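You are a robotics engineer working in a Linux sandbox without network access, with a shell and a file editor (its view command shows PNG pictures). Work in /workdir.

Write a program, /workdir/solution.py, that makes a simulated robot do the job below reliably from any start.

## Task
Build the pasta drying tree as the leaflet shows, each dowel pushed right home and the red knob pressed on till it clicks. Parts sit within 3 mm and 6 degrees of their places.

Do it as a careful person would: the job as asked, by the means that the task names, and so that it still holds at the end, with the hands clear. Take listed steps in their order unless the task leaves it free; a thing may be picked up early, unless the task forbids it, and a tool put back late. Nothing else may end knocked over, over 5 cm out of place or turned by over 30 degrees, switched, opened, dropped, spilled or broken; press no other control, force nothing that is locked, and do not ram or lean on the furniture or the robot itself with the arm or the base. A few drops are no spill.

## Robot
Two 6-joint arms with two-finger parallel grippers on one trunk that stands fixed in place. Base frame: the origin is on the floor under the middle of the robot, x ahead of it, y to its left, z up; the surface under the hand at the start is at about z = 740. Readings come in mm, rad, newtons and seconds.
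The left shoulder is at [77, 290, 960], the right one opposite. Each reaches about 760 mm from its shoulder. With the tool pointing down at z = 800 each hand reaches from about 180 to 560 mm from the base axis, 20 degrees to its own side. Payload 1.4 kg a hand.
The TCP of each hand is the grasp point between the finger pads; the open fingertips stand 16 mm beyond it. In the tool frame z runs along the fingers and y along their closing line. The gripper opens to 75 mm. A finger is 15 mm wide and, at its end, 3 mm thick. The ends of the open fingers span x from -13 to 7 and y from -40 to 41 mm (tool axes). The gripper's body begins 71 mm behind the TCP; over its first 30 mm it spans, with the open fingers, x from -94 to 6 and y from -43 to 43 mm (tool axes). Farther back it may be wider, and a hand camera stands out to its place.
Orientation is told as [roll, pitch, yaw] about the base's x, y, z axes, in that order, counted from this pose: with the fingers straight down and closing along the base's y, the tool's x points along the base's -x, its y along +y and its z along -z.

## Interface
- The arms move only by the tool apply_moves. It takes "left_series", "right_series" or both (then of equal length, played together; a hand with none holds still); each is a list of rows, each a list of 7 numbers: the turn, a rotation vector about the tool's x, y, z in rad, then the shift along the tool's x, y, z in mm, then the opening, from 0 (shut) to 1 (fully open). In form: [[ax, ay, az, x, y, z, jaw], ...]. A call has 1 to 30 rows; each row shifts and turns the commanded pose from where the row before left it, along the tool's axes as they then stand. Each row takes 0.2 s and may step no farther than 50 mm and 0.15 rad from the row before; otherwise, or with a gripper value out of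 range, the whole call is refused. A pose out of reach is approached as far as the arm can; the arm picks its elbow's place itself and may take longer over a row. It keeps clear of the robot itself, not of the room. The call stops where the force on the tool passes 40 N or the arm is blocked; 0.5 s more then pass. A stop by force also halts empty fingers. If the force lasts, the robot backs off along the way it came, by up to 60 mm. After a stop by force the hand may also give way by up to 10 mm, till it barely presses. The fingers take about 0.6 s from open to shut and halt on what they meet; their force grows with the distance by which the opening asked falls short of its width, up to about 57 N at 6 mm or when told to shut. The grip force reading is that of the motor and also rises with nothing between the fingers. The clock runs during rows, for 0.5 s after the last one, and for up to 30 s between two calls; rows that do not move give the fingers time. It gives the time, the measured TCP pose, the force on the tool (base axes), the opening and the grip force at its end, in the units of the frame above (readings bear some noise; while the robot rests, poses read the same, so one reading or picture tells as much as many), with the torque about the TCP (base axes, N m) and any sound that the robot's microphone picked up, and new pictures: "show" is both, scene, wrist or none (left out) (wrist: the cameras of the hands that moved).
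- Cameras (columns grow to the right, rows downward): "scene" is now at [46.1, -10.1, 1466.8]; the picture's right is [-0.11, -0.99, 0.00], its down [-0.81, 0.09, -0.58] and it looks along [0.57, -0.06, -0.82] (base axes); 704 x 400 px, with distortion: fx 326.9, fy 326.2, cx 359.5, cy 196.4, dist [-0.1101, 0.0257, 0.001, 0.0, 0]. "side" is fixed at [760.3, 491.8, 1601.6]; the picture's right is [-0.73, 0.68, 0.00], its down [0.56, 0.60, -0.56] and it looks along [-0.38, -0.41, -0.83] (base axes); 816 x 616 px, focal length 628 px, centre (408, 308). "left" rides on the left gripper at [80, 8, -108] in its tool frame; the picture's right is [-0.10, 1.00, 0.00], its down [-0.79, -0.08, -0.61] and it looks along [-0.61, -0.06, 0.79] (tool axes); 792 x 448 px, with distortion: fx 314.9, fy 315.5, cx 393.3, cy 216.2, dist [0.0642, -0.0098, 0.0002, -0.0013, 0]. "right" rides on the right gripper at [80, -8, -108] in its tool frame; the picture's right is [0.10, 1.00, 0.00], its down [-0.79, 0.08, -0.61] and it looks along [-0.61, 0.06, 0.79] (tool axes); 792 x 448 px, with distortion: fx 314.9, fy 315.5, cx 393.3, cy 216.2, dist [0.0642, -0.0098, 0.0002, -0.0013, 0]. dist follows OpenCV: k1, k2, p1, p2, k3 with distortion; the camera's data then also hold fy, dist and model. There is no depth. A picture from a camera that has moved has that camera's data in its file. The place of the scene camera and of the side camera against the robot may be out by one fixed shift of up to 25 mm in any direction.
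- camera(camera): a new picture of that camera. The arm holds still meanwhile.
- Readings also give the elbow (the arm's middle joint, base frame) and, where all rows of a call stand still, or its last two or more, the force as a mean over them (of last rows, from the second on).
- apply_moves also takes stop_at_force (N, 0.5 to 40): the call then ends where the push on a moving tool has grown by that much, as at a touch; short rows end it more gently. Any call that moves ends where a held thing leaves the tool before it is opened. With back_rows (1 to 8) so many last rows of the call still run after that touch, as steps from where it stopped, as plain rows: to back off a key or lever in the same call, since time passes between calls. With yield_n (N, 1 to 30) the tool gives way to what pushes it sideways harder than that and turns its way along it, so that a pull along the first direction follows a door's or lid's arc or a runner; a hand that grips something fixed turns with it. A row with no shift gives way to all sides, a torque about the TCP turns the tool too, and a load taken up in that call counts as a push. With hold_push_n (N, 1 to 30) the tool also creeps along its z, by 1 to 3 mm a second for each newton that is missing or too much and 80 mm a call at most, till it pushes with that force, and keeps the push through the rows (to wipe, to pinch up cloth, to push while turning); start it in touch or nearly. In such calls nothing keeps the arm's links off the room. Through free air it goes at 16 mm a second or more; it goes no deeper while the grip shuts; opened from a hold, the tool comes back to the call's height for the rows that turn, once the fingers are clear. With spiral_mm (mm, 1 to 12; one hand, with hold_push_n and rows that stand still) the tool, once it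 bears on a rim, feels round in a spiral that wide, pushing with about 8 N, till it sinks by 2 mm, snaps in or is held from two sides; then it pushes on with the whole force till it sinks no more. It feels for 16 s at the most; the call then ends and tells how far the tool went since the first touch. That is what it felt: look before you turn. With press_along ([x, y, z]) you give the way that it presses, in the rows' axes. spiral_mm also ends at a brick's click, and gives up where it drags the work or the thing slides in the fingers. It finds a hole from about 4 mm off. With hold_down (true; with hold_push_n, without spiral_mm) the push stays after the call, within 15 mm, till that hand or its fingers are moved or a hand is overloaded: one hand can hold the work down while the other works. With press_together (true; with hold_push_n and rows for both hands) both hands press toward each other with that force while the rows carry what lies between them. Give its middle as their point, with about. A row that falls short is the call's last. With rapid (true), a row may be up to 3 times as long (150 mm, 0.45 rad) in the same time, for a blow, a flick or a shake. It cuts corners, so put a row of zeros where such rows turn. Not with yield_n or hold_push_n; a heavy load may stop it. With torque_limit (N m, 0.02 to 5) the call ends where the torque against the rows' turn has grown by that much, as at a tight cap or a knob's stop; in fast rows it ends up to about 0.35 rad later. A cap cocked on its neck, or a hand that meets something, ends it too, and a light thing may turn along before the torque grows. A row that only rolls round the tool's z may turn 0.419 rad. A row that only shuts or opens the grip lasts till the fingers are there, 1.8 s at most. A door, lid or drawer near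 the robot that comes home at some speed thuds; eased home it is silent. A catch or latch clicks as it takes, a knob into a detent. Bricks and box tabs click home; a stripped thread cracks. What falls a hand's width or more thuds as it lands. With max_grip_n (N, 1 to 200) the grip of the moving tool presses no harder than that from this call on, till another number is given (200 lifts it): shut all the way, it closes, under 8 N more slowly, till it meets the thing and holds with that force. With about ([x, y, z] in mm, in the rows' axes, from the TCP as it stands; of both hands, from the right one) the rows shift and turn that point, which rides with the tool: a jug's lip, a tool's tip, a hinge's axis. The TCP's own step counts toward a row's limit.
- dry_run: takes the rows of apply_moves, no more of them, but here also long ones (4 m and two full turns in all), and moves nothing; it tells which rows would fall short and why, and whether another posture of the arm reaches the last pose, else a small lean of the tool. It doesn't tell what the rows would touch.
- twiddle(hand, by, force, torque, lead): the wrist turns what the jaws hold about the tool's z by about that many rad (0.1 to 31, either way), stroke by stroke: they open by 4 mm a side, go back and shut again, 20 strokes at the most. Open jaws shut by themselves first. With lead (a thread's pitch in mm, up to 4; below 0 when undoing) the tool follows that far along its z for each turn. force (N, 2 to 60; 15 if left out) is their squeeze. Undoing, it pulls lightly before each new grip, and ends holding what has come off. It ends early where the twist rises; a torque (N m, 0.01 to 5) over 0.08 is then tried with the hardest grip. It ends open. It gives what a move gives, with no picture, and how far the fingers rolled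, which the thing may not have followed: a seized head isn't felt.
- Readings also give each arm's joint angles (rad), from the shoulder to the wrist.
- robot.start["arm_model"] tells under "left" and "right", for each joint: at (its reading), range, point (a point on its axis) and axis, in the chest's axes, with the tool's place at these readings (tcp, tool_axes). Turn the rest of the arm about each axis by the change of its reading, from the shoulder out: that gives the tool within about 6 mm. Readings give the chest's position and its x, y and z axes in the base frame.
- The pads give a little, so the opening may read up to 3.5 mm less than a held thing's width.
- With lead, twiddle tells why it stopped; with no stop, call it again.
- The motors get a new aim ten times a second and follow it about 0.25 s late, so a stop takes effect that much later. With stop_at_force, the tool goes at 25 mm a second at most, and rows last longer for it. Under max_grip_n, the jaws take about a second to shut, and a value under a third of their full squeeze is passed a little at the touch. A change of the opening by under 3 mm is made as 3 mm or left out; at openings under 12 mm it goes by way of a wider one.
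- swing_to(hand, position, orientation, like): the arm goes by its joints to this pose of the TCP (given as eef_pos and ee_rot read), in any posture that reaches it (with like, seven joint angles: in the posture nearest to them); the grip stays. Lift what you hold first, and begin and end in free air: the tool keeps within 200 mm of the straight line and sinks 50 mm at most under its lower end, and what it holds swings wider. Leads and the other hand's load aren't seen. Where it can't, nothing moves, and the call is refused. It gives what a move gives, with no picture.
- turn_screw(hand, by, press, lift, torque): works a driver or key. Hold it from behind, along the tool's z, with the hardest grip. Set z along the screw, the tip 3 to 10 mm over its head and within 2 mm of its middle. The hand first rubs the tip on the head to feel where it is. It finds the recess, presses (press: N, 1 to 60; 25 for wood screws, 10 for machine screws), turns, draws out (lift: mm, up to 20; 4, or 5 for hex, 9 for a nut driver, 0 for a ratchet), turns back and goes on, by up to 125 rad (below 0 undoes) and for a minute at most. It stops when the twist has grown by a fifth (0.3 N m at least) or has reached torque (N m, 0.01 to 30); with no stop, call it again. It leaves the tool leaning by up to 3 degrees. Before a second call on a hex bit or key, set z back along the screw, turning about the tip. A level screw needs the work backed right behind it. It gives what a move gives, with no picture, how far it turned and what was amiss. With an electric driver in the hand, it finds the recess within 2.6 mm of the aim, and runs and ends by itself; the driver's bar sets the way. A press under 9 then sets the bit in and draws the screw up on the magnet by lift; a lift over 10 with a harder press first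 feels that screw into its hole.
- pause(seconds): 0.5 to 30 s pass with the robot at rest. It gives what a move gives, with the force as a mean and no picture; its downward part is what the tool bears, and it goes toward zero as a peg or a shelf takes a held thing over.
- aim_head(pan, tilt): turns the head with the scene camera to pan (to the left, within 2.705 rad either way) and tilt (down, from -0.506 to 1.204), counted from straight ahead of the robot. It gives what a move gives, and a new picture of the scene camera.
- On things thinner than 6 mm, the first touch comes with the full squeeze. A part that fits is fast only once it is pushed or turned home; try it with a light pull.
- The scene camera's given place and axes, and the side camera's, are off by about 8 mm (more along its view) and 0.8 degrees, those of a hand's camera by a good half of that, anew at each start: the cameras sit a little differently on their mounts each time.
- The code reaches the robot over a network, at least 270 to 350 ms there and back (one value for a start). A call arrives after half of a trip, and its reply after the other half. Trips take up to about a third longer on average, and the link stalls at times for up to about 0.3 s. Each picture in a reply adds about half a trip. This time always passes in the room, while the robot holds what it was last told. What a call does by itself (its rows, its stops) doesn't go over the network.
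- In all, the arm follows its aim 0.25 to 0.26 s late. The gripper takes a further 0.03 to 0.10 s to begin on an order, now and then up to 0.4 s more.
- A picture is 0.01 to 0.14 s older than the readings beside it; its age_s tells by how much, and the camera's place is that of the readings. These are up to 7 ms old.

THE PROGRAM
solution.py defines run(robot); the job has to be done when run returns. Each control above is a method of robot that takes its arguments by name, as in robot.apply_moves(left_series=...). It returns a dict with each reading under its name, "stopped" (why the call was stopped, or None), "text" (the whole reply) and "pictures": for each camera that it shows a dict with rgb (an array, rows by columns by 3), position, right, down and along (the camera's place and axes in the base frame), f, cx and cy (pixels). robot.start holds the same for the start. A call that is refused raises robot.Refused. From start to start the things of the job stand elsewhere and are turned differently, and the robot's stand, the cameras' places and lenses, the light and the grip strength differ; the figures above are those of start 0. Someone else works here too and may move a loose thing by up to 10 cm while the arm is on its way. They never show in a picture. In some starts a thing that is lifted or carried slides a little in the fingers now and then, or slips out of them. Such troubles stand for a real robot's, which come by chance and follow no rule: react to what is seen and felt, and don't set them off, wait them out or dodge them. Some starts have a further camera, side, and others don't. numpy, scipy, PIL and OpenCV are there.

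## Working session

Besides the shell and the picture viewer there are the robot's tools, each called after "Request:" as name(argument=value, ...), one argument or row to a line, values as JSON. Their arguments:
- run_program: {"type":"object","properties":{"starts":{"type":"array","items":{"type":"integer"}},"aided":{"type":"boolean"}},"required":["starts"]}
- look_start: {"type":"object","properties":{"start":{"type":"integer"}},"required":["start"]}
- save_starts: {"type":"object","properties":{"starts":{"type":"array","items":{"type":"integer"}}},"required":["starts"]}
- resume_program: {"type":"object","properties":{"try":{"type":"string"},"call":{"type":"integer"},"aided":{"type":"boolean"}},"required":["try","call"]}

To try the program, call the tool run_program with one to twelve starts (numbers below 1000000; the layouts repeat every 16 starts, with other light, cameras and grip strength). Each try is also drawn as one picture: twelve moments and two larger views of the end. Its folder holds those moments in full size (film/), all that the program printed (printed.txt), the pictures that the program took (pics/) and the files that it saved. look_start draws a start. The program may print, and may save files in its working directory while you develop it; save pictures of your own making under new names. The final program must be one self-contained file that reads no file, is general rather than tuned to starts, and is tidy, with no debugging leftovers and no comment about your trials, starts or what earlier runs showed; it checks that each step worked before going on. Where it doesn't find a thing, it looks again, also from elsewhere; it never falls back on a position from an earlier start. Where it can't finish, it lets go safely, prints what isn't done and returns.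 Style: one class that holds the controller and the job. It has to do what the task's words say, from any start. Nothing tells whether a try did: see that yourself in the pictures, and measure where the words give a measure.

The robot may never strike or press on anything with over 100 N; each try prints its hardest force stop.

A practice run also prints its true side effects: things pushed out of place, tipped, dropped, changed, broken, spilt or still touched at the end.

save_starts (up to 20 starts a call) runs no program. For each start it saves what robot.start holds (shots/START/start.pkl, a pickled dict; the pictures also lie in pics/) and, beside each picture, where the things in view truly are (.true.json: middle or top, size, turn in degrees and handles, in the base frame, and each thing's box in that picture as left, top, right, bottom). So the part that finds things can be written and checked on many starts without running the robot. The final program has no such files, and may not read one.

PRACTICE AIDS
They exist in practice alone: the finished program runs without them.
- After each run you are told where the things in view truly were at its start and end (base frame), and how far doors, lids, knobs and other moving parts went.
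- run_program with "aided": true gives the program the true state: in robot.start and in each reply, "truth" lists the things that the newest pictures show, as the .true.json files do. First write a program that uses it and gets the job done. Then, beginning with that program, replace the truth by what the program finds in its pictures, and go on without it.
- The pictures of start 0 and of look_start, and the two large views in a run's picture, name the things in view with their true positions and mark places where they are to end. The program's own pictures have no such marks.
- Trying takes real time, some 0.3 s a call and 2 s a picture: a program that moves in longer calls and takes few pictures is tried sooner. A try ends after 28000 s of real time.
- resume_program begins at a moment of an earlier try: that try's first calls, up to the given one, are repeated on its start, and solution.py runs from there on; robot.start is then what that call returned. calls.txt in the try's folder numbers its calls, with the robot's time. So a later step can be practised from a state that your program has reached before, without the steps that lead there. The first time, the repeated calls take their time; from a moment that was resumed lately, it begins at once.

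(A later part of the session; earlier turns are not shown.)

```bash
cd /workdir/dev; cat src/55_survey* src/60_motion*
```

```text
    # ------------------------------------------------------------------------------------------ finding things

    def find_table(self, view):
        """Finds the table top by its colour, and the leaflet as the large grey patch that stands on it."""
        x, y = np.meshgrid(np.arange(100, 1100, 10.0), np.arange(-900, 900, 10.0), indexing='ij')
        cells = np.stack([x, y, np.full(x.shape, TABLE)], -1)
        points = carry(inverse(self.pose('scene')), cells)
        colour = np.log(sample(cv2.blur(view.image, (3, 3)), project(view, points)) + 5)
        hue = colour - colour.mean(-1, keepdims=True)
        usual = np.median(hue[(x > 300) & (x < 600) & (y > -400) & (y < 200)], 0)
        alike = length(hue - usual) < max(0.08, 0.55 * length(usual))
        self.table = ConvexHull(cells[largest_blob(alike & in_picture(view, points), 3)][:, :2]).equations
        patch = cells[largest_blob(~alike & (hue[..., 0] - hue[..., 2] < 0.35) & (self.inside_table(cells) > 0) & (x > 400), 3)]
        if len(patch) > 60:
            angles = np.arange(-45, 46, 2) * DEGREE
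            depths = patch[:, :2] @ np.array([np.cos(angles), np.sin(angles)])
            fronts = depths < np.percentile(depths, 2, axis=0) + 15
            best = np.argmax(fronts.sum(0))
            self.spot('leaflet', frame(patch[fronts[:, best]].mean(0)) @ spin(Z, angles[best]) @ shift(x=-10), view)

    def inside_table(self, points):
        """How far points lie inside the table's edge."""
        return -(points[..., :2] @ self.table[:, :2].T + self.table[:, 2]).max(-1)

    def search(self, view, tone, thing, stances):
        """Tries a thing all over the table in each of the stances: gives poses and scores, the best first."""
        eye = self.pose(view.camera)
        x, y = np.meshgrid(np.arange(100, 1000, thing.pitch), np.arange(-850, 850, thing.pitch))
        cells = np.stack([x, y, np.full(x.shape, TABLE)], -1)
        found = [(np.zeros((0, 4, 4)), np.zeros(0))]
        for stance, turns in stances:
            middle = carry(stance, thing.middle)
            points = carry(inverse(eye), cells + middle[2] * Z)
            pixels = project(view, points)
            red, green, blue = np.moveaxis(np.log(sample(cv2.blur(view.image, (3, 3)), pixels) + 5), -1, 0)
            likely = red - green > 0.55 if thing is KNOB else red - blue > 0.2
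            spots = cells[likely & np.isfinite(sample(tone, pixels)) & in_picture(view, points) & (self.inside_table(cells) > -15)]
            if len(spots):
                found.append(scan(view, eye, tone, thing, spin(Z, turns * DEGREE) @ shift(*-middle[:2]) @ stance, spots))
        poses, scores = (np.concatenate(part) for part in zip(*found))
        order = np.argsort(-scores)
        return poses[order], scores[order]

    def spot(self, name, pose, view, flat=True):
        """Enters a thing at a pose that was measured in a picture, so that it shares that camera's error."""
        thing, eye = KINDS[name], self.pose(view.camera)
        upright = np.abs(pose[2, :3]) > 0.7
        doubt = spread(8, np.where(upright, 12 if name in POSTS else 3, 20))
        ray = unit(carry(inverse(pose), eye[:3, 3]) - thing.middle)
        doubt[:3, :3] += np.outer(ray, ray) * 300 ** 2
        self.put(name, view.camera, inverse(eye) @ pose, doubt)
        self.hang(name, None)
        self.pin(name, None, self.pose(name), np.where(upright, 0.2 if flat else 12, 1e3), np.where(upright, 1e3, 0.1 if flat else 6))
        self.lost.discard(name)
        self.unchecked.add(name)

    def jog(self, name, shift_doubt, turn_doubt):
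        """Allows for a thing's having slid on the table."""
        upright = np.abs(self.pose(name)[2, :3]) > 0.7
        self.loosen(name, spread(shift_doubt * ~upright, turn_doubt * upright))

    def refit(self, name, views):
        """Looks for a held part that may have slid between the pads, from several first guesses. Gives its support."""
        sights, values, covariance, fits = self.sights(views, [name]), self.values, self.covariance, []
        if not sights:
            return 1.0
        lengthwise = spread(np.where(KINDS[name].boxes[0][1] > 40, 6, 0.3), 0.3)
        for turn, slack in [(0, 0)] + [(turn, 1) for turn in np.arange(-18, 19, 6) * DEGREE]:
            self.values, self.covariance = {**values, name: spin(Y, turn) @ values[name]}, covariance.copy()
            turned = adjoint(inverse(self.values[name]))
            for doubt in (turned @ spread((6, 0.5, 6), (1, 4, 1)) @ turned.T, lengthwise) if slack else [0]:
                self.loosen(name, doubt)
                self.fit(sights)
            fits.append((self.merit(sights) - 0.04 * slack, self.judge(sights).get(name, 1), self.values, self.covariance))
            if fits[0][0] > 0.78:
                break
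        _, support, *best = max(fits, key=lambda fit: fit[0])
        self.values, self.covariance = best if support > FOUND else (values, covariance)
        return support

    def rattle(self):
        """Allows for the posts' having moved within the play of their joints."""
        for name in POSTS:
            base = JOINS[name].base
            if self.parents.get(name) == base or self.parents.get(base) == name:
                self.loosen(name if self.parents[name] == base else base, spread(0.8, (0.5, 0.5, 1.2)))
                self.pin(name, base, self.seats[name], 0.35, (0.9, 0.9, 3.0))

    def loose(self):
        return [name for name in self.parts() if self.parents[name] is None]

    def pick_out(self, view):
        """Looks in one picture for all the parts that are lost."""
        eye, tone, found = self.pose(view.camera), view.tone.copy(), {}
        for name in self.parts():
            blank(view, eye, tone, KINDS[name], self.pose(name))
        for name in ('foot', 'cross', 'drilled', 'plain', 'knob'):
            if name in self.lost and not (name != 'foot' and 'foot' in self.lost and self.parents.get('cross') == 'foot'):
                poses, scores = self.search(view, tone, KINDS[name], STANCES[name])
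                if len(scores) and scores[0] > 0.5:
                    found[name] = poses[0]
                    blank(view, eye, tone, KINDS[name], poses[0])
        if 'foot' in found and 'cross' in found:
            bars = (found['foot'] @ spin(Z, np.pi / 2), found['cross'])
            nearby = shift(*mesh((-4, 0, 4), (-8, -4, 0, 4, 8)))
            holes = [max(darkness(view, CROSS, pose) for pose in inverse(eye) @ bar @ nearby) for bar in bars]
            if holes[0] > holes[1]:
                found['cross'], found['foot'] = bars[0], bars[1] @ spin(Z, np.pi / 2)
        elif 'foot' in found and self.parents.get('cross') == 'foot':
            turn = heading(found['foot'][:3, 0]) - heading(self.pose('foot')[:3, 0])
            found['foot'] = found['foot'] @ spin(Z, wrapped(turn, np.pi / 2) - turn)
        for name, pose in found.items():
            self.spot(name, pose, view)
        if 'foot' not in self.lost:
            found.update(self.pick_out_dowels(view, tone))
        for name in found:
            self.doubt(self.see([view], [name]), [name])
            self.jog(name, 1.5, 0.5)
        if 'rack' in self.lost and not self.lost.intersection(DOWELS):
            middles = np.array([carry(self.pose(name), DOWEL.middle) for name in DOWELS])
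            self.spot('rack', shift(*middles.mean(0)[:2], TABLE) @ spin(Z, heading(self.pose(DOWELS[0])[:3, 2])), view)

    def pick_out_dowels(self, view, tone):
        """Enters the lost dowels that a picture shows, on their rest or wherever they have fallen."""
        missing, found = [name for name in DOWELS if name in self.lost], {}
        if not missing:
            return found
        poses, scores = self.search(view, tone, DOWEL, ON_RACK)
        poses = poses[scores > 0.45]
        while missing and len(poses):
            name = missing.pop(0)
            found[name], middle, flat = poses[0], carry(poses[0], DOWEL.middle), True
            if 'rack' not in self.lost:
                on_rack = inverse(self.pose('rack')) @ poses[0]
                flat = abs(on_rack[0, 2]) > 0.99 and np.all(np.abs(carry(on_rack, DOWEL.middle)[:2]) < (40, 160))
            ray = middle - self.pose(view.camera)[:3, 3]
            self.spot(name, frame(ray * (0 if flat else (5 - RACK_HEIGHT) / ray[2])) @ poses[0], view, flat)
            apart = np.abs(carry(inverse(poses[0]), carry(poses, DOWEL.middle)) - DOWEL.middle)
            poses = poses[(apart[:, 1] > 25) | (apart[:, 2] > 150)]
        return found

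    def doubt(self, seen, names):
        """Gives up those of the named things that were not where they should have shown."""
        self.lost.update(name for name in names if seen.get(name, 1) <= FOUND)

    # ------------------------------------------------------------------------------------------ room to move

    def posture(self, hand, poses):
        """The joint readings at which the hand truly has these poses."""
        return joints_at(hand, poses @ inverse(self.values[f'{hand} hand'])) - self.values[f'{hand} arm']

    def layout(self, *but):
        """The poses of all things but the named ones and what rides on them."""
        return {name: self.pose(name) for name in self.things() if not set(but).intersection(self.lineage(name))}

    def cargo(self, name):
        """The balls that fill a thing and all that rides on it, in the frame of that thing or hand."""
        back = inverse(self.pose(name))
        return np.vstack([np.zeros((0, 4))] + [place_balls(back @ self.pose(other), KINDS[other].balls)
                                               for other in self.riders(name)])

    def body(self, hand, joints, gap, cargo):
        """The balls that fill an arm in these postures: those of the fingers and their load, and all the others."""
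        arm = arm_at(hand, joints + self.values[f'{hand} arm'])
        tool = arm.tool @ self.values[f'{hand} hand']
        return (place_balls(tool, np.vstack([finger_balls(gap), cargo])),
                np.concatenate([place_balls(tool, HAND_BALLS), link_balls(arm)], -2))

    def balls(self, hand):
        """The room that an arm claims from the other one."""
        ends, rest = self.body(hand, self.joints[hand], self.gap[hand], self.cargo(f'{hand} hand'))
        return np.vstack([ends, rest + (0, 0, 0, ARM_GUARD)])

    def room(self, hand, joints, gap, layout, cargo=np.zeros((0, 4)), touch=(), other=None):
        """How far an arm keeps from everything in each posture. The fingers may touch the things named in touch."""
        ends, rest = self.body(hand, joints, gap, cargo)
        whole = np.concatenate([ends, rest], -2)
        gaps = [(whole[..., 2] - whole[..., 3]).min(-1) - TABLE, gap_to_box(whole, *ROBOT_PLATE), gap_to_box(whole, *ROBOT_MAST)]
        gaps.append(gap_to_box(whole[..., :-len(LINK_BALLS), :], frame(SHOULDER[hand]), ARM_FOOT))
        for name, pose in layout.items():
            gaps += [gap_to_box(rest if name in touch else whole, pose @ centre, half) for centre, half in KINDS[name].boxes]
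        if other is not None:
            gaps.append(gap_to_balls(whole, other))
        return np.where(leeway(joints) < 0, -50, np.min(gaps, 0))

    def route(self, hand, goal, margin=22.0):
        """Postures that lead from the present one to goal, clear of everything; none if no way is found."""
        start = np.clip(self.joints[hand], JOINT_LOW + 1e-3, JOINT_HIGH - 1e-3)
        setting = dict(gap=max(self.gap[hand], self.jaw[hand]), layout=self.layout(f'{hand} hand'),
                       cargo=self.cargo(f'{hand} hand'), other=self.balls(OTHER[hand]))
        ends = np.array([start, goal])
        end_room = self.room(hand, ends, **setting)

        def travel(a, b):
            return length((a - b) * JOINT_LEVER)

        def clear(a, b):
            way = np.linspace(a, b, int(travel(a, b) / 12) + 2)
            needed = np.minimum(margin, (end_room - 1 + 0.08 * travel(way[:, None], ends)).min(1))
            return np.all(self.room(hand, way, **setting) >= needed)

        if clear(start, goal):
            return [goal]
        random = np.random.default_rng(1)
        vias = start + random.uniform(-0.1, 1.1, (900, 1)) * (goal - start) + random.normal(0, 0.35, (900, 6)) * random.uniform(0.3, 1.5, (900, 1))
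        vias = vias[self.room(hand, vias, **setting) > margin + 5]
        vias = vias[np.argsort(travel(vias, start) + travel(vias, goal))[:150]]
        out, back = [], []
        for via in vias:
            leaves, arrives = clear(start, via), clear(via, goal)
            if leaves and arrives:
                return [via, goal]
            out += [via] * bool(leaves)
            back += [via] * bool(arrives)
        pairs = sorted(((a, b) for a in out for b in back), key=lambda p: travel(start, p[0]) + travel(*p) + travel(p[1], goal))
        for a, b in pairs[:200]:
            if clear(a, b):
                return [a, b, goal]
        return self.route(hand, goal, margin / 2) if margin > 10 else []

    # ------------------------------------------------------------------------------------------ moving

    def send(self, ways):
        """Leads the hands' aims through these postures, a row each, and lets them come to rest."""
        count = max(map(len, ways.values())) + 1
        ways = {hand: np.vstack([self.aim[hand], way, np.repeat(way[-1:], count - len(way), 0)]) for hand, way in ways.items()}
        for first in range(0, count, 30):
            parts, series = {hand: way[first:first + 31] for hand, way in ways.items()}, {}
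            for hand, part in parts.items():
                tools = arm_at(hand, part).tool
                steps = [twist_of(step).tolist() for step in inverse(tools[:-1]) @ tools[1:]]
                series[f'{hand}_series'] = [[*step[3:], *step[:3], self.jaw[hand] / FULL_GAP] for step in steps]
            reply = self.robot.apply_moves(**series)
            self.read(reply)
            self.snapped |= bool(re.search('heard:.*(snap|click)', reply['text']))
            short = re.search(r'out of reach.*?row (\d+)', reply['text'])
            for hand, part in parts.items():
                row = int(short[1]) if short else len(part) + 1
                self.aim[hand] = self.joints[hand] if reply['stopped'] else part[min(row, len(part)) - 1:row + 1].mean(0)
            if reply['stopped'] or short:
                raise RuntimeError(reply['stopped'] or 'the robot cut a move short')

    def paced(self, hand, way, stride):
        """Picks rows from a dense way: easing in and out, and stride mm long at the most."""
        way = np.vstack([self.aim[hand], way])
        tools = arm_at(hand, way).tool
        steps = inverse(tools[:-1]) @ tools[1:]
        turns = Rotation.from_matrix(steps[:, :3, :3]).magnitude()
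        along = np.r_[0, np.cumsum(np.maximum(length(steps[:, :3, 3]), 300 * turns) + 1e-6)]
        shares = np.linspace(0, 1, int(1.5 * along[-1] / stride) + 2)[1:]
        return np.column_stack([np.interp(along[-1] * shares ** 2 * (3 - 2 * shares), along, column) for column in way.T])

    def aims(self, hand, way):
        """The aims under which the soft, rubbing joints follow a way of postures."""
        lead = np.clip((way - np.vstack([self.joints[hand], way[:-1]])) * len(way) / 1e-3, -1, 1)
        return way + self.trim[hand] + JOINT_FRICTION * lead

    def travel(self, hand, goal):
        """Goes to a posture, round whatever is in the way."""
        corners = [self.joints[hand], *self.route(hand, goal)]
        if len(corners) < 2:
            raise RuntimeError(f'the {hand} arm finds no free way')
        for start, end in zip(corners, corners[1:]):
            self.send({hand: self.paced(hand, self.aims(hand, np.linspace(start, end, 30)[1:]), 38)})

    def slide(self, hand, pose, stride=15.0):
        """Goes straight to a pose."""
        way = self.posture(hand, glide(self.pose(f'{hand} hand'), pose, np.linspace(0, 1, 13)[1:]))
        if leeway(way).min() < -0.04:
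            raise RuntimeError(f'the {hand} arm does not reach')
        self.send({hand: self.paced(hand, self.aims(hand, way), stride)})

    def nudge(self, hand, pose, tolerance=0.7):
        """Goes straight to a pose in free air, and trims the aim until the readings agree."""
        goal = self.posture(hand, pose)
        self.slide(hand, pose)
        for _ in range(3):
            miss = twist_of(inverse(arm_at(hand, goal).tool) @ arm_at(hand, self.joints[hand]).tool)
            if length(miss * (1, 1, 1, 120, 120, 120)) < tolerance:
                break
            self.trim[hand] = self.trim[hand] + 0.7 * np.clip(goal - self.joints[hand], -0.03, 0.03)
            self.send({hand: self.aims(hand, goal[None])})

    def advance(self, hand, way):
        """Shifts a hand's aim along a vector at an even pace, so that what the joints bear stays the same."""
        shares = np.linspace(0, 1, int(length(way) / 3) + 2)
        postures = self.posture(hand, frame(np.outer(shares, way)) @ self.pose(f'{hand} hand'))
        self.send({hand: self.aim[hand] + postures[1:] - postures[0]})

    def lead(self, hand, joints, point, force):
        """By how much the joints' aims must lead these postures for the hand to push with this force at this point."""
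        arm = arm_at(hand, joints + self.values[f'{hand} arm'])
        return np.cross(arm.axes, point - arm.points) @ force / JOINT_STIFFNESS

    def lean(self, postures, point, forces):
        """Makes hands push from these postures with these forces; they get there in step, and bend a little."""
        aims = {hand: joints + self.trim[hand] + self.lead(hand, joints, point, forces[hand]) for hand, joints in postures.items()}
        ways = {hand: length((aim - self.aim[hand]) * JOINT_LEVER) for hand, aim in aims.items()}
        for hand, way in ways.items():
            self.loosen(f'{hand} hand', spread(0.03 * way, 0.01 * way))
        if max(ways.values(), default=0) > 1:
            self.send({hand: np.linspace(self.aim[hand], aim, 3 + int(max(ways.values()) / 8))[1:] for hand, aim in aims.items()})

    def relax(self):
        """Lets the hands stop pushing where they are."""
        busy = [hand for hand in HANDS if hand in self.taken or np.abs(self.aim[hand] - self.joints[hand]).max() > 0.03]
        self.lean({hand: self.joints[hand] for hand in busy}, np.zeros(3), dict.fromkeys(busy, np.zeros(3)))

    def set_jaws(self, hand, gap):
        self.jaw[hand] = gap
        self.send({hand: self.aim[hand][None]})

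    def park(self, hand):
        """Takes a hand out of the way, unless it holds something."""
        goal = joints_at(hand, PARK[hand])
        if hand not in self.taken and length(goal - self.joints[hand]) > 0.1:
            self.travel(hand, goal)

    def withdraw(self, hand):
        """Draws an empty hand out of a tight place: back along its fingers, or else upward."""
        now = self.pose(f'{hand} hand')
        poses = np.array([now, now @ shift(z=-STAND_OFF), shift(z=STAND_OFF) @ now])
        room = self.room(hand, self.posture(hand, poses), self.gap[hand], self.layout(), other=self.balls(OTHER[hand]))
        if room[0] < 20 and room[1:].max() > room[0]:
            self.slide(hand, poses[1 if room[1] > room[0] else 2])

    def watch(self, hand, point, distance, pitch, through=(), drop=0.0):
        """Brings a hand's camera to where it has a free view of a point, and leaves the other arm room to sink by drop."""
        bearing = heading(point - SHOULDER[hand])
        yaws, pitches, ranges = mesh(np.arange(-75, 76, 15) * DEGREE, np.arange(0, 76, 12.5) * DEGREE, distance * np.array([1, 1.2, 1.5, 1.9]))
        sight = self.values[hand][:3, 3] + np.outer(ranges, (-np.sin(0.35), 0, np.cos(0.35)))
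        poses = frame(point) @ hand_down(pitches, bearing + yaws) @ frame(-sight)
        joints = self.posture(hand, poses)
        other = np.vstack([self.balls(OTHER[hand]) + (0, 0, -share * drop, 10) for share in (0, 1)])
        room = self.room(hand, joints, self.gap[hand], self.layout(f'{hand} hand'), other=other)
        costs = strain(joints) + 2 * (pitches - pitch) ** 2 + 2 * (ranges / distance - 1) + np.clip(35 - room, 0, None) / 15
        for k in [k for k in np.argsort(costs) if room[k] > 15][:60]:
            eye = poses[k] @ self.values[hand]
            before = carry(inverse(eye), point) * (1 - 32 / ranges[k])
            if any(hidden(carry(inverse(pose), before[None]), inverse(pose)[:3, 3], solids, 8)[0]
                   for name, (solids, pose, _) in self.blockers(hand, eye).items() if name not in (f'{hand} hand', *through)):
                continue
            if self.route(hand, joints[k]):
                self.travel(hand, joints[k])
                return True
        return False
```

```bash
cd /workdir/dev; cat src/70_steps* src/75_carry*
```

```text
    # ------------------------------------------------------------------------------------------ getting ready

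    def get_ready(self):
        """Parks the hands, measures where their cameras sit, and finds the table."""
        for hand in HANDS:
            views = [view_of(hand, self.robot.start['pictures'][hand])]
            self.travel(hand, joints_at(hand, shift(z=20) @ glide(self.pose(f'{hand} hand'), PARK[hand], [0.5])[0]))
            views.append(self.photo(hand))
            self.park(hand)
            self.find_mount(hand, views + [self.photo(hand)])
        self.find_table(self.overview(0.0))
        self.survey()

    def overview(self, pan):
        view = view_of('scene', self.robot.aim_head(pan=pan, tilt=1.0)['pictures']['scene'])
        self.values['neck'] = view.given
        return view

    def survey(self):
        """Parks the free hands, and looks over the table till every part is found."""
        for hand in HANDS:
            self.park(hand)
        for pan in (0.0, -0.35, 0.35):
            view = self.overview(pan)
            self.doubt(self.see([view]), self.loose())
            self.pick_out(view)
            if not any(KINDS[name].tracked for name in self.lost):
                break
        if pan:
            self.overview(0.0)

    def glance(self):
        """Looks whether a loose part has been moved meanwhile, and if so, where to."""
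        self.doubt(self.see([self.photo('scene')]), self.loose())
        if any(KINDS[name].tracked for name in self.lost):
            self.survey()

    def free_hands(self):
        return [hand for hand in HANDS if hand not in self.taken]

    def inspect(self, name):
        """Takes a close look at a thing with a hand's camera."""
        middle = carry(self.pose(name), KINDS[name].middle)
        for hand in sorted(self.free_hands(), key=lambda hand: length(middle - SHOULDER[hand])):
            if length(self.pose(f'{OTHER[hand]} hand')[:3, 3] - middle) < 350:
                self.park(OTHER[hand])
            if self.watch(hand, middle + (0, 0, 0.5 * KINDS[name].middle[2]), 240, 0.45, self.riders(name)):
                view = self.photo(hand)
                self.jog(name, 4, 2)
                seen = self.see([view])
                if name in POSTS and seen.get(name, 0) > FOUND:
                    self.find_turn(name, [view])
                    seen = self.see([view], [name])
                if seen.get(name, 0) > FOUND:
                    self.unchecked.discard(name)
                    return
        self.lost.add(name)
        raise RuntimeError(f'the {KINDS[name].label} is not where it was')

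    def make_sure(self, name):
        """Sees to it that the place of a thing is known from close by."""
        if name not in self.things():
            self.survey()
        if name not in self.things():
            raise RuntimeError(f'the {KINDS[name].label} is nowhere to be seen')
        if name in self.unchecked:
            self.inspect(name)

    def follow(self, names, *cameras):
        """Looks, allowing for the named things' having slid a little. Gives those of them that are not to be found."""
        views = [self.photo(camera) for camera in cameras]
        carried = [name for name in names if self.parents[name] not in (None, *KINDS) and self.riders(name) == [name]]
        seen = self.see(views, [part for part in self.parts() if part not in carried])
        for name in [name for name in names if seen.get(name, 1) <= FOUND]:
            if self.parents[name] is None:
                self.jog(name, 10, 6)
            else:
                self.loosen(name, spread(6, 7))
            seen.update(self.see(views, self.riders(name)))
        seen.update({name: self.refit(name, views) for name in carried})
        return [name for name in names if seen.get(name, 1) <= FOUND]

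    def confirm(self, names, *cameras):
        """Looks, and gives up the step unless the named things are where they were thought to be."""
        missing = self.follow(names, *cameras)
        self.lost.update(name for name in missing if self.parents[name] is None)
        if missing:
            raise RuntimeError(f'the {KINDS[missing[0]].label} is not where it was')

    # ------------------------------------------------------------------------------------------ planning

    def ease(self, hand, holds, opening, layout, away, touch=()):
        """The cost of each of these poses for a hand that comes along its fingers, and can go by the vector away."""
        joints = self.posture(hand, np.array([holds, holds @ shift(z=-STAND_OFF), frame(away) @ holds]))
        costs, reached = np.full(holds.shape[:-2], np.inf), leeway(joints).min(0) > 0.02
        if reached.any():
            room = self.room(hand, joints[:2, reached], opening, layout, touch=touch).min(0)
            costs[reached] = np.where(room > 1, strain(joints[:, reached]).mean(0) + np.clip(10 - room, 0, None) / 10, np.inf)
        return costs

    def plan(self, name, goals, costs=0.0, away=LIFT * Z, hands=HANDS, grips=None, pose=None):
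        """The best hand and grip for taking a thing to one of the goals, or None. costs are added by goal and grip."""
        grips, twins, plans = grips or GRIPS[name], KINDS[name].twins, []
        pose = self.pose(name) if pose is None else pose
        for hand in [hand for hand in self.free_hands() if hand in hands]:
            taking = self.ease(hand, (pose @ twins)[:, None] @ grips.poses, grips.opening, {**self.layout(), name: pose}, LIFT * Z, [name])
            if np.isfinite(taking).any():
                putting = costs + self.ease(hand, goals[:, None] @ grips.poses, grips.opening, self.layout(name), away)
                totals = grips.costs + taking.min(0) + putting.min(0)
                best = np.argmin(totals)
                plans.append(Box(hand=hand, grip=grips.poses[best], width=grips.widths[best], opening=grips.opening, cost=totals[best],
                                 twin=twins[np.argmin(taking[:, best])], goal=np.argmin(putting[:, best])))
        return min((plan for plan in plans if np.isfinite(plan.cost)), key=lambda plan: plan.cost, default=None)

    def clearance(self, balls, layout):
        """How far sets of balls keep from the things of a layout and from the table's edge."""
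        gaps = [gap_to_box(balls, pose @ centre, half) for name, pose in layout.items() for centre, half in KINDS[name].boxes]
        return np.min(gaps + [(self.inside_table(balls) - balls[..., 3]).min(-1) + 20, gap_to_box(balls, *ROBOT_PLATE)], 0)

    def free_places(self, name):
        """Poses in which a thing can rest off the building site, the handiest first."""
        x, y, turns = mesh(np.arange(230, 560, 30), np.arange(-500, 301, 30), np.arange(0, 360, 30) * DEGREE)
        stance = STANCES[name][0][0]
        poses = shift(x, y, TABLE) @ spin(Z, turns) @ shift(*-carry(stance, KINDS[name].middle)[:2]) @ stance
        balls = place_balls(poses, KINDS[name].balls)
        room = self.clearance(balls, self.layout(name))
        free = (room > 30) & ((length(balls[..., :2] - self.site) - balls[..., 3]).min(-1) > KEEP_OFF.get(name, SITE_RADIUS) + 10)
        shoulder = SHOULDER[PUSHER if name in DOWELS else HOLDER]
        costs = (np.abs(length(np.c_[x, y] - shoulder[:2]) - 330) / 60 + np.clip(80 - room, 0, None) / 20
                 + length(np.c_[x, y] - self.pose(name)[:2, 3]) / 300)
        return poses[[k for k in np.argsort(costs, kind='stable') if free[k]]]

    # ------------------------------------------------------------------------------------------ carrying

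    def take_hold(self, name, plan):
        """Closes a hand on a thing, looking at it on the way in."""
        hand = plan.hand
        self.park(OTHER[hand])
        self.relabel(name, plan.twin)
        self.jaw[hand] = plan.opening
        self.travel(hand, self.posture(hand, self.pose(name) @ plan.grip @ shift(z=-STAND_OFF)))
        self.confirm([name], hand)
        self.slide(hand, self.pose(name) @ plan.grip @ shift(z=-22))
        self.confirm([name], hand)
        self.nudge(hand, self.pose(name) @ plan.grip, 1.2)
        self.taken[hand] = Box(name=name, plan=plan, origin=self.pose(name), join=None)
        self.set_jaws(hand, 0.0)
        if not self.holds(hand):
            raise RuntimeError(f'the fingers missed the {KINDS[name].label}')

    def holds(self, hand):
        width = self.taken[hand].plan.width
        return width - 5 < self.gap[hand] < width + 3

    def check_load(self, hand, *cameras):
        """Makes sure that a thing is still in the fingers, and measures how it lies in them."""
        name = self.taken[hand].name
        if not self.holds(hand):
            raise RuntimeError(f'the {KINDS[name].label} has slipped out')
        self.loosen(name, spread(1.5, 1.5))
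        self.confirm([name], *cameras)

    def can_put(self, hand, poses):
        """At which of these poses the hand can leave the thing that it holds, as that now lies in the fingers."""
        held = self.taken[hand]
        joints = self.posture(hand, self.holding(hand, poses))
        return self.room(hand, joints, held.plan.opening, self.layout(held.name)) > 0

    def check_grip(self, hand, pose):
        """Gives up the step if a thing has slid so far in the fingers that it cannot be put at this pose."""
        held = self.taken[hand]
        slid = twist_of(self.values[held.name] @ held.plan.grip)
        if length(slid * (1, 1, 1, 50, 50, 50)) > 6 and not self.can_put(hand, pose):
            raise RuntimeError(f'the {KINDS[held.name].label} has slid too far in the fingers')

    def pick_up(self, name, plan):
        self.take_hold(name, plan)
        self.hang(name, f'{plan.hand} hand')
        self.nudge(plan.hand, shift(z=LIFT) @ self.pose(f'{plan.hand} hand'), 5.0)
        self.check_load(plan.hand, plan.hand)

    def let_go(self, hand):
        """Opens the fingers and draws them back."""
        self.set_jaws(hand, self.taken.pop(hand).plan.opening)
        self.slide(hand, self.pose(f'{hand} hand') @ shift(z=-STAND_OFF), 20)
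        self.trim[hand] = np.zeros(6)

    def holding(self, hand, pose):
        """The pose of a hand at which the thing that it holds has this pose."""
        return pose @ inverse(self.values[self.taken[hand].name])

    def ground(self, name, pose):
        """Tells the filter that a thing now rests on the table, as high and as level as at this pose."""
        self.uproot(name, None)
        self.loosen(name, spread(2, 2))
        upright = np.abs(pose[2, :3]) > 0.7
        self.pin(name, None, pose, np.where(upright, 0.05, 1e3), np.where(upright, 1e3, 0.03))

    def set_down(self, hand, pose):
        """Puts a held thing down. One that has slid too far for that is righted by its touching down."""
        held = self.taken[hand]
        self.travel(hand, self.posture(hand, shift(z=LIFT) @ pose @ held.plan.grip))
        self.loosen(held.name, spread(1.5, 1.5))
        self.follow([held.name], hand)
        goal = self.holding(hand, pose) if self.can_put(hand, pose) else pose @ held.plan.grip
        self.nudge(hand, shift(z=6) @ goal, 1.5)
        self.slide(hand, shift(z=-3) @ goal, 5)
        self.follow([held.name], hand)
        self.ground(held.name, pose)
        self.let_go(hand)
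        self.confirm([held.name], hand)

    def is_handy(self, name, pose):
        """Whether a part that lay at this pose could be taken from there to where it belongs."""
        goals = shift(*self.site, TABLE + HEIGHTS[name]) @ SPINS if name in HEIGHTS else pose[None]
        hands = [PUSHER] if name in DOWELS else [HOLDER] if name == 'knob' else HANDS
        return self.plan(name, goals, hands=hands, pose=pose) is not None

    def put_aside(self, name):
        """Moves a thing to a free place, a handy one if possible."""
        self.make_sure(name)
        places = self.free_places(name)[:240]
        for first in range(0, len(places), 12):
            goals = places[first:first + 12]
            goals = goals[[self.is_handy(name, goal) for goal in goals]]
            plan = self.plan(name, goals) if len(goals) else None
            if plan:
                break
        else:
            goals = places
            plan = self.plan(name, goals) if len(goals) else None
        if plan is None:
            return self.tow(name)
        self.pick_up(name, plan)
        self.set_down(plan.hand, goals[plan.goal])

    def hooks(self, hand, name, end):
        """The best way for a fingertip to get behind one end of a bar and draw it nearer: its cost and its poses."""
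        pose, (centre, half) = self.pose(name), KINDS[name].boxes[0]
        outward = end * pose[:3, np.argmax(half)]
        far = np.cross(Z, outward) * np.sign(np.cross(Z, outward) @ (pose[:3, 3] - SHOULDER[hand]))
        corner = carry(pose, centre[:3, 3]) + half.max() * outward + np.median(half) * far
        insets, sides, yaws, pitches, rolls = mesh((-4, 0, 6, 15), (-1, 1), *(np.arange(*span) * DEGREE for span in (
            (-42, 43, 7), (30, 81, 5), (-75, 76, 15))))
        holds = (frame(corner + 16 * far - np.outer(insets, outward)) @ hand_down(pitches, heading(corner - SHOULDER[hand]) + yaws)
                 @ spin(Z, rolls) @ shift(-2, sides * (FULL_GAP / 2 + 1), -13))
        moves = np.array([14 * outward + LIFT * Z, 14 * outward, 0 * Z, -30 * far - 22 * outward, -130 * far - 50 * outward])
        reached = np.flatnonzero(leeway(self.posture(hand, frame(moves[:2, None]) @ holds)).min(0) > 0.03)
        reached = reached[self.room(hand, self.posture(hand, holds[reached]), FULL_GAP, {name: pose}) > 0]
        ways = frame(moves[:, None]) @ holds[reached]
        joints = self.posture(hand, ways)
        room = self.room(hand, joints, FULL_GAP, self.layout(name)).min(0)
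        costs = np.where(room > 4, strain(joints).mean(0) + np.clip(10 - room, 0, None) / 4 - insets[reached] / 5, np.inf)
        return (costs.min(), hand, inverse(pose) @ ways[:, np.argmin(costs)]) if len(costs) else (np.inf, hand, None)

    def tow(self, name):
        """Draws a bar that no hand can grip nearer, with a fingertip hooked behind one of its ends."""
        ways = [self.hooks(hand, name, end) for hand in self.free_hands() for end in (-1, 1) if name in ('foot', 'cross')]
        cost, hand, way = min(ways, key=lambda entry: entry[0], default=(np.inf, None, None))
        if not np.isfinite(cost):
            raise RuntimeError(f'no hand reaches the {KINDS[name].label}')
        self.park(OTHER[hand])
        self.jaw[hand] = FULL_GAP
        self.travel(hand, self.posture(hand, self.pose(name) @ way[0]))
        self.confirm([name], hand)
        self.nudge(hand, self.pose(name) @ way[1], 1.5)
        self.confirm([name], hand)
        way = self.pose(name) @ way
        self.lost.add(name)
        for pose in (*way[2:], shift(z=LIFT) @ way[-1]):
            self.slide(hand, pose, 8)

    def fetch(self, name, goals, **options):
        """Picks a thing up with a grip that suits one of the goals; if need be it is first laid down more handily."""
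        for _ in range(5):
            self.make_sure(name)
            plan = self.plan(name, goals, **options)
            if plan:
                self.pick_up(name, plan)
                return plan
            self.put_aside(name)
        raise RuntimeError(f'there is no grip on the {KINDS[name].label}')
```

```bash
cd /workdir/dev; cat src/80_join* src/85_job* src/90_run*; cat script_run.py; cat debug.py
```

```text
    # ------------------------------------------------------------------------------------------ joining

    def miss(self, name, base, place):
        """How a part lies off a place on its base, along and about the axes of that place."""
        return twist_of(inverse(self.pose(base) @ place) @ self.pose(name))

    def is_home(self, name, base):
        miss = self.miss(name, base, self.seats[name])
        return length(miss[:2]) < 2.5 and -5 < miss[2] < 2.2 and length(miss[3:5]) < 4 * DEGREE

    def line_up(self, hand, name, base, place, tolerance):
        """Steers a held part to a place on its base, by what both hands' cameras see.

        Every try has the same run-up, so that the joints' friction repeats itself and can be trimmed away.
        """
        ends = self.posture(hand, self.holding(hand, self.pose(base) @ place @ shift(z=(0, 10))))
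        run_up = np.copysign(np.maximum(np.abs(ends[1] - ends[0]), 0.016), ends[1] - ends[0])
        for attempt in range(7):
            self.check_grip(hand, self.pose(base) @ self.seats[name])
            goal = self.posture(hand, self.holding(hand, self.pose(base) @ place))
            start = goal + self.trim[hand] - JOINT_FRICTION * np.sign(run_up) + run_up
            self.send({hand: np.vstack([self.paced(hand, start[None], 15), start - np.outer((0, 0.5, 1), run_up)])})
            self.trim[hand] = self.trim[hand] + np.clip(goal - self.joints[hand], -0.03, 0.03) / (attempt + 1.2)
            self.loosen(name, spread(0.2, 0.1))
            self.confirm([name, base], *HANDS)
            if length(self.miss(name, base, place) * (1, 1, 0.15, 20, 20, 20)) < tolerance * (1 + attempt / 10):
                break

    def feel(self, name, base):
        """Looks at a part that is being pushed, when it and its base may have given way. Gives how far it is from home."""
        if self.parents['foot'] is None:
            self.jog('foot', 0.5, 0.3)
        self.rattle()
        for hand in self.taken:
            self.loosen(f'{hand} hand', spread(1.5, 0.7))
            self.loosen(self.taken[hand].name, spread(0.5, 0.5))
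        self.confirm([name, base], *HANDS)
        return self.miss(name, base, self.seats[name])[2]

    def enter(self, hand, name, join):
        """Gets the end of a held part into its joint. If it stops on the rim, it backs off and aims a little aside."""
        seat = self.seats[name]
        for aside in ((0, 0), (0, 0), (0.7, 0), (-0.7, 0), (0, 0.7), (0, -0.7)):
            self.line_up(hand, name, join.base, shift(z=join.high) @ seat @ shift(*aside, join.depth + 6), join.play)
            axis = (self.pose(join.base) @ seat)[:3, 2]
            way = self.miss(name, join.base, seat)[2] - join.depth + 6
            for step in (way, 6):
                self.advance(hand, -step * axis)
                if self.feel(name, join.base) < join.depth - 3:
                    return
            self.advance(hand, (way + 10) * axis)
        raise RuntimeError(f'the {KINDS[name].label} does not go in')

    def press(self, hand, name, join, force):
        """Pushes a part home with a growing force; a hand that holds the base pushes back. Gives the force it took."""
        rest = self.pose(join.base)
        home, left = rest @ self.seats[name], self.miss(name, join.base, self.seats[name])[2]
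        forces = {each: -home[:3, 2] if each == hand else home[:3, 2] for each in self.taken}

        def postures(height):
            return {each: self.posture(each, self.holding(each, home @ shift(z=height) if each == hand else rest)) for each in forces}

        def there():
            return self.snapped if name == 'knob' else left <= 1.0

        while not there() and force <= STRONGEST_PUSH:
            self.lean(postures(max(left - 14, -3)), home[:3, 3], {each: force * way for each, way in forces.items()})
            before, left = left, self.feel(name, join.base)
            force += 0.0 if before - left > 5 or there() else 2.0 if before - left > 1.5 else 3.0
        pressed, firm = postures(-2), min(STRONGEST_PUSH, max(join.firm, force + 4))
        self.hang(name, join.base)
        self.lean(pressed, home[:3, 3], {each: firm * way for each, way in forces.items()})
        self.relax()
        return force

    def mount(self, name, join, costs=0.0, hands=HANDS, force=0.0):
        """Fetches a part and puts it on; one that is on but not home is only pushed again. Gives the force it took."""
        base = join.base
        seats = self.pose(base) @ join.seats
        if self.parents.get(name) == base and name in self.things():
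            plan = self.plan(name, (self.pose(base) @ self.seats[name])[None], away=np.zeros(3), hands=hands)
            if plan is None:
                raise RuntimeError(f'there is no grip on the {KINDS[name].label}')
            self.take_hold(name, Box(**{**vars(plan), 'twin': frame()}))
            self.hang(name, f'{plan.hand} hand')
        else:
            plan = self.fetch(name, seats, costs=costs, away=(join.depth + 35) * seats[0, :3, 2], hands=hands)
            self.seats[name] = join.seats[plan.goal]
            self.travel(plan.hand, self.posture(plan.hand, self.holding(plan.hand, seats[plan.goal] @ shift(z=join.depth + 35))))
        hand, seat = plan.hand, self.seats[name]
        self.taken[hand].join, self.snapped = join, False
        if OTHER[hand] not in self.taken:
            self.watch(OTHER[hand], carry(self.pose(base) @ seat, join.depth * Z), 190, 0.7, [name, base], join.depth + 45)
        self.check_load(hand, *HANDS)
        if self.miss(name, base, seat)[2] > join.depth:
            self.enter(hand, name, join)
        force = self.press(hand, name, join, force)
        self.loosen(name, spread(1.0, 1.0))
        self.let_go(hand)
        self.confirm([name, base], *HANDS)
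        if not self.is_home(name, base):
            raise RuntimeError(f'the {KINDS[name].label} is not home')
        self.pin(name, base, seat, (0.3, 0.3, 0.6), (0.6, 0.6, 1.5))
        return force

    # ------------------------------------------------------------------------------------------ the dowels

    def turn_tree(self, hole):
        """Turns the tree, stroke by stroke, till a hole faces the pushing hand, and takes hold of the post behind it."""
        for _ in range(8):
            now = self.pose('drilled')
            turn = wrapped(PUSH_HEADING - heading((now @ MOUTHS[hole])[:3, 2]))
            faces, back = abs(turn) < 9 * DEGREE, self.site - now[:2, 3]
            stroke = 0.0 if faces else np.clip(1.05 * turn, -52 * DEGREE, 52 * DEGREE)
            goal = shift(*back * min(1.0, 8 / max(length(back), 1e-3))) @ now @ spin(Z, stroke)
            if HOLDER not in self.taken:
                plan = self.plan('drilled', goal[None], away=np.zeros(3), hands=[HOLDER], grips=steadying_grips([hole] if faces else range(8)))
                if plan is None:
                    raise RuntimeError('there is no grip on the tree')
                self.take_hold('drilled', plan)
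                self.uproot('drilled', f'{HOLDER} hand')
                self.rattle()
                self.check_load(HOLDER, HOLDER)
                if faces:
                    return
            self.slide(HOLDER, self.holding(HOLDER, goal))
            self.relax()
            self.release_tree()
        raise RuntimeError('the tree does not turn')

    def release_tree(self):
        self.rattle()
        now = self.pose('foot')
        self.ground('foot', shift(*now[:2, 3], TABLE) @ spin(Z, heading(now[:3, 0])))
        self.let_go(HOLDER)
        self.confirm(['drilled'], HOLDER)

    def pushing_costs(self, seats, grips):
        """For each seat and grip: how far the pusher's joints give, and how much the two arms' aims would clash."""
        joints = self.posture(PUSHER, seats[:, None] @ grips.poses)
        costs, reached = np.full(joints.shape[:-1], np.inf), leeway(joints) > 0
        joints, point, force = joints[reached], seats[0, :3, 3], STRONGEST_PUSH * seats[0, :3, 2]
        leads = {PUSHER: self.lead(PUSHER, joints, point, -force), HOLDER: self.lead(HOLDER, self.joints[HOLDER], point, force)}
        gaps = [gap_to_balls(hand_balls(arm_at(PUSHER, joints + share * leads[PUSHER]).tool, grips.opening * (share == 0)),
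                             hand_balls(arm_at(HOLDER, self.joints[HOLDER] + share * leads[HOLDER]).tool, self.gap[HOLDER]))
                for share in np.linspace(0, 1, 9)]
        costs[reached] = (6 * np.abs(leads[PUSHER]).max(-1) + np.clip(-5 - np.min(gaps, 0), 0, None) / 6 + np.clip(25 - gaps[0], 0, None) / 6
                          + 10 * np.clip(-0.1 - leeway(joints + leads[PUSHER]), 0, None))
        return costs

    def add_dowel(self, hole):
        if HOLDER not in self.taken:
            self.make_sure('foot')
            self.clear_site()
        spare = [name for name in DOWELS if name in self.things() and self.parents[name] is None]
        if self.filled.get(hole) not in self.things() or self.filled[hole] in spare:
            if not spare:
                raise RuntimeError('no dowel is to be seen')
            self.filled[hole] = min(spare, key=lambda name: length(carry(self.pose(name), DOWEL.middle) - SHOULDER[PUSHER]))
            self.make_sure(self.filled[hole])
        self.turn_tree(hole)
        join = DOWEL_JOINS[hole]
        costs = self.pushing_costs(self.pose('drilled') @ join.seats, GRIPS[DOWELS[0]])
        self.dowel_force = self.mount(self.filled[hole], join, costs, [PUSHER], max(6.0, self.dowel_force - 2))
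        if hole == len(DOWELS) - 1:
            self.release_tree()

    # ------------------------------------------------------------------------------------------ the steps

    def choose_site(self):
        """Picks where the tree is to stand: handy for both arms, clear of the fixed things, with few parts in the way."""
        self.make_sure('foot')
        sites = np.column_stack(mesh(np.arange(360, 451, 10), np.arange(-140, 11, 10))).astype(float)
        middles = np.array([[[*site, TABLE, 0]] for site in sites])
        layout = self.layout()
        fixed = {name: pose for name, pose in layout.items() if name in ('rack', 'leaflet', *DOWELS)}
        costs = length((sites - BEST_SITE) / (30, 45)) ** 2 + np.clip(SITE_RADIUS - self.clearance(middles, fixed), 0, None) / 3
        for name, distance in KEEP_OFF.items():
            costs += 0.4 * (length(sites - layout[name][:2, 3]) < distance)
        self.site = sites[np.argmin(costs)]

    def clear_site(self, *but):
        """Moves the loose parts that are in the tree's way, or that would be out of reach once it stands."""
        for name in [name for name in self.loose() if name not in ('foot', 'cross', *but)]:
            pose = self.pose(name)
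            if name in DOWELS and pose[2, 3] > TABLE + RACK_HEIGHT - 5:
                continue
            distance = length(carry(pose, KINDS[name].balls[:, :3])[:, :2] - self.site).min()
            if distance < KEEP_OFF.get(name, SITE_RADIUS) or not self.is_handy(name, pose):
                self.put_aside(name)

    def lay_foot(self):
        """Clears the site and lays the foot bar on it."""
        for name in ('cross', *POSTS, 'knob'):
            if name not in self.things():
                self.make_sure(name)
        self.choose_site()
        self.clear_site()
        turns = np.arange(0, 360, 10) * DEGREE
        goals = shift(*self.site, TABLE) @ spin(Z, turns)
        if self.clearance(place_balls(goals, FOOT.balls), self.layout('foot')).max() < 20:
            self.put_aside('cross')
        room = self.clearance(place_balls(goals, FOOT.balls), self.layout('foot'))
        costs = np.where(room > 15, np.clip(50 - room, 0, None) / 25 + 0.5 * np.cos(turns - PUSH_HEADING) ** 2, np.inf)
        plan = self.fetch('foot', goals, costs=costs[:, None])
        self.set_down(plan.hand, goals[plan.goal])

    def add_part(self, name):
        self.glance()
        self.make_sure('foot')
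        if name == 'cross' and name in self.loose() and length(self.pose('foot')[:2, 3] - self.site) > 25:
            self.lay_foot()
        self.clear_site(name)
        costs = 0.0
        if name == 'drilled':
            holes = self.pose('plain') @ JOINS[name].seats @ MOUTHS[0]
            costs = 0.3 * np.abs(wrapped(heading(holes[:, :3, 2]) - PUSH_HEADING))[:, None]
        self.mount(name, JOINS[name], costs)

    def steps(self):
        steps = [('finding the parts', self.get_ready), ('the foot bar', self.lay_foot)]
        steps += [(f'the {KINDS[name].label}', partial(self.add_part, name)) for name in ('cross', *POSTS)]
        steps += [(f'dowel {hole + 1}', partial(self.add_dowel, hole)) for hole in range(8)]
        return steps + [('the knob', partial(self.add_part, 'knob'))]

    def give_back(self, hand):
        """Lets go of a thing where that is safe: on the table, in its joint, or back where it was taken from."""
        name, join = self.taken[hand].name, self.taken[hand].join
        miss = self.miss(name, join.base, self.seats[name]) if join else np.full(6, np.inf)
        entered = join.depth - miss[2] if length(miss[:2]) < 6 else -np.inf
        if self.parents[name] != f'{hand} hand':
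            self.let_go(hand)
        elif self.riders(name) != [name]:
            self.release_tree()
        elif entered > 11 or not self.holds(hand):
            self.hang(name, join.base if entered > 3 else None)
            self.loosen(name, spread(2, 2))
            self.lost.update([] if entered > 3 else [name])
            self.let_go(hand)
        else:
            if entered > -30:
                self.taken[hand].join = None
                self.advance(hand, (entered + 35) * (self.pose(join.base) @ self.seats[name])[:3, 2])
            self.set_down(hand, self.taken[hand].origin)

    def recover(self):
        """Frees both hands after a failed step, and looks anew where everything is."""
        self.relax()
        for hand in (PUSHER, HOLDER):
            if hand in self.taken:
                self.give_back(hand)
            self.withdraw(hand)
        self.unchecked.update(self.loose())
        self.survey()

    def attempt(self, label, step):
        for tried in range(TRIES):
            try:
                if tried:
                    self.recover()
                step()
                return True
            except Exception as trouble:
                print(f'Trouble with {label}: {trouble}')
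        return False

    def finish(self):
        """Leaves the hands empty and clear of the work."""
        if self.taken:
            self.recover()
        for hand in HANDS:
            self.park(hand)

    def run(self):
        steps = self.steps()
        for number, (label, step) in enumerate(steps):
            if not self.attempt(label, step):
                print('Not done: ' + ', '.join(label for label, _ in steps[number:]) + '.')
                break
        self.attempt('clearing the hands', self.finish)


def run(robot):
    Job(robot).run()
MAXFAIL = 5
RESUME = None
def run(robot):
    j = Debug(robot, RESUME and RESUME[0])
    if RESUME:
        label = RESUME[1].lstrip('!'); j.fails = 0
        steps = j.steps(); steps = steps[[l for l, _ in steps].index(label):]
        if RESUME[1][0] == '!':
            steps = [('recover', lambda: Job.recover(j))] + steps
        j.steps = lambda: steps
    try:
        j.run()
    except SystemExit:
        pass

import pickle, time, traceback, resource
np.set_printoptions(precision=2, suppress=True, linewidth=200)
TRUE = {'pegged foot bar': 'foot', 'cross bar': 'cross', 'plain post': 'plain', 'drilled post': 'drilled', 'top knob': 'knob'}


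class Spy:
    def __init__(s, robot, job):
        s.robot, s.job, s.start, s.calls, s.Refused, s.pics = robot, job, robot.start, 0, robot.Refused, []
        s.truth, s.clock = robot.start.get('truth'), 0

    def __getattr__(s, name):
        def call(**k):
            r = getattr(s.robot, name)(**k)
            s.calls += 1
            s.clock = r.get('clock', s.clock)
            if r.get('truth'):
                s.truth = r['truth']
            for cam, p in r.get('pictures', {}).items():
                s.pics.append((s.calls, cam))
                if False:
                    pickle.dump(dict(picture=p, truth=r.get('truth'), state=s.job.state()), open(f'pic_{s.job.base + s.calls:04d}_{cam}.pkl', 'wb'))
            if r.get('stopped') or any(w in r.get('text', '').lower() for w in ('sound', 'click', 'thud', 'heard', 'short')):
                s.job.note('TEXT', [l for l in r['text'].split('\n') if not l.startswith(('left_', 'right_', 'chest', 'head', 'clock', 'left joints', 'right joints'))])
            return r
        return call


class Debug(Job):
    def __init__(s, robot, path=None):
        s.file, s.base = open('notes.txt', 'w'), 0
        if path:
            s.robot = Spy(robot, s); s.restore('/workdir/runs/' + path)
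        else:
            super().__init__(Spy(robot, s))

    def state(s):
        return {k: v for k, v in s.__dict__.items() if k not in ('robot', 'file', 'recover', 'steps')}

    def checkpoint(s, tag):
        if not hasattr(s, 'aim'): return
        state = s.state(); state['base'] = s.base + s.robot.calls
        pickle.dump(state, open(f'state_{state["base"]:04d}.pkl', 'wb'))
        s.note('CHECKPOINT', tag)

    def restore(s, path):
        s.__dict__.update(pickle.load(open(path, 'rb')))

    def note(s, *a):
        print(f'[{s.base + s.robot.calls} {s.robot.clock:.0f}s]', *a, file=s.file, flush=True)

    def support(s, name, sights):
        v = s.sup[name] = super().support(name, sights)
        return v

    def see(s, views, names=None):
        t = time.time(); s.sup = {}
        n = s.base + s.robot.calls; s.count = s.count + 1 if s.__dict__.get('seen_at') == n else 1; s.seen_at = n
        packed = [{**vars(v), 'tone': None, 'image': cv2.imencode('.png', np.clip(v.image + 0.5, 0, 255).astype(np.uint8), [16, 1])[1]} for v in views]
        pickle.dump(dict(state=s.state(), views=packed, names=names, truth=s.robot.truth), open(f'see_{n:04d}_{s.count}.pkl', 'wb'))
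        seen = super().see(views, names)
        s.note('see', ''.join(v.camera[0] for v in views), ' '.join(f'{n.replace("dowel ", "d")}={100*v:.0f}' for n, v in sorted(s.sup.items())),
               'MISSED' * any(v <= FOUND for v in seen.values()), *[n.replace('dowel ', 'd') for n in seen if seen[n] <= FOUND], f'{time.time() - t:.1f}s')
        return seen

    def follow(s, names, *cameras):
        s.asked = names; before = {n: s.values[n] for n in names}
        missing = super().follow(names, *cameras); s.asked = None
        for n in names:
            d = twist_of(inverse(before[n]) @ s.values[n])
            if length(d * (1, 1, 1, 80, 80, 0)) > 5 and s.parents[n]:
                s.note('SLID', n, d[:3].round(1), np.degrees(d[3:]).round(1), f'{s.sup.get(n, -1):.2f}')
        return missing

    def refit(s, name, views):
        s.merits = []; t = time.time(); v = super().refit(name, views)
        s.note('refit', name, f'{v:.2f} merit', ' '.join(f'{100*m:.0f}' for m in s.merits), f'{time.time() - t:.1f}s')
        return v

    def merit(s, sights):
        s.merits.append(Job.merit(sights)); return s.merits[-1]

    def tow(s, name):
        s.note('TOW', name); super().tow(name); s.note('true', [t for t in s.robot.truth or [] if TRUE.get(t['name']) == name])

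    def miss(s, name, base, place):
        m = super().miss(name, base, place)
        if name in DOWELS:
            R = (s.pose(base) @ place)[:3, :3]; U = np.c_[Z, np.cross(R[:, 2], Z), R[:, 2]].T @ R
        else:
            U = np.eye(3)
        text = f'miss {name} {(U @ m[:3]).round(1)} {np.degrees(U @ m[3:]).round(1)}'
        if text != s.__dict__.get('said'):
            s.note(text); s.said = text
        return m

    def attempt(s, label, step):
        s.note('STEP', label); s.checkpoint(label); t = time.time()
        def traced(f):
            def g():
                try:
                    f()
                except Exception as e:
                    s.fails = s.__dict__.get('fails', 0) + 1
                    s.note('FAIL', label, repr(e), ' < '.join(f'{x.name}:{x.lineno}' for x in traceback.extract_tb(e.__traceback__)[:0:-1][:7]))
                    s.checkpoint('failed')
                    if s.fails > MAXFAIL or not isinstance(e, RuntimeError):
                        raise SystemExit
                    raise
            return g
        s.recover = traced(lambda: Job.recover(s))
        ok = super().attempt(label, traced(step))
        del s.recover
        s.note('DONE', label, ok, f'{time.time() - t:.0f}s real', f'{time.process_time():.0f}s cpu', f'{resource.getrusage(0).ru_maxrss // 1024}MB')
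        return ok

    def take_hold(s, name, plan):
        g = plan.grip
        d = f'p{np.degrees(np.arcsin(-g[2,2])):.0f}@{g[2,3]:.0f}' if name in DOWELS else f'p{np.degrees(np.arccos(-g[2,2])):.0f} {g[:3,3].round()}'
        s.note('GRIP', name, plan.hand, d, f'cost {plan.cost:.1f}')
        super().take_hold(name, plan)
        s.note('gap', s.gap[plan.hand])

    def lean(s, postures, point, forces):
        super().lean(postures, point, forces)
        if any(length(f) for f in forces.values()):
            s.note('lean', ' '.join(f'{h} {length(f):.0f} felt {s.force[h] @ unit(f + 1e-9):.0f} err {np.abs(s.aim[h] - s.joints[h]).max():.2f}' for h, f in forces.items()))

    def feel(s, name, base):
        z = super().feel(name, base)
        s.note('true', s.depth(name, base))
        return z

    def depth(s, name, base):
        T = s.robot.truth or []
        post = [t for t in T if t['name'] == 'drilled post']
        if name in DOWELS and post:
            mine = carry(s.pose(name), DOWEL.middle)
            d = min((t for t in T if t['name'] == 'dowel'), key=lambda t: length(t['centre'] - mine), default=None)
            return d and f"r {length((np.array(d['centre']) - post[0]['centre'])[:2]):.1f} tilt {d['tilt']} post {post[0]['centre']} {post[0]['tilt']}"
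        return s.true(name, base)

    def true(s, name, base='foot'):
        T = {TRUE.get(t['name']): t for t in s.robot.truth or []}
        if name in T and base in T:
            return f"{np.array(T[name]['centre']) - T[base]['centre']} z{T[name]['foot_top_z']} yaw{T[name]['yaw'] - T[base]['yaw']} tilt{T[name]['tilt']}"

    def errors(s):
        out = []
        for t in s.robot.truth or []:
            name = TRUE.get(t['name'])
            if name in s.things():
                P = s.pose(name); c = carry(P, np.array([0, 0, t['size'][2] / 2]))
                out.append(f"{name} {c - t['centre']} {wrapped(np.degrees(heading(P[:3, 0])) - t['yaw'], 360 if name == 'drilled' else 180):.1f} tilt{t['tilt']}")
        s.note('errors', ' | '.join(out))


exec(open('/workdir/dev/script.py').read())
```

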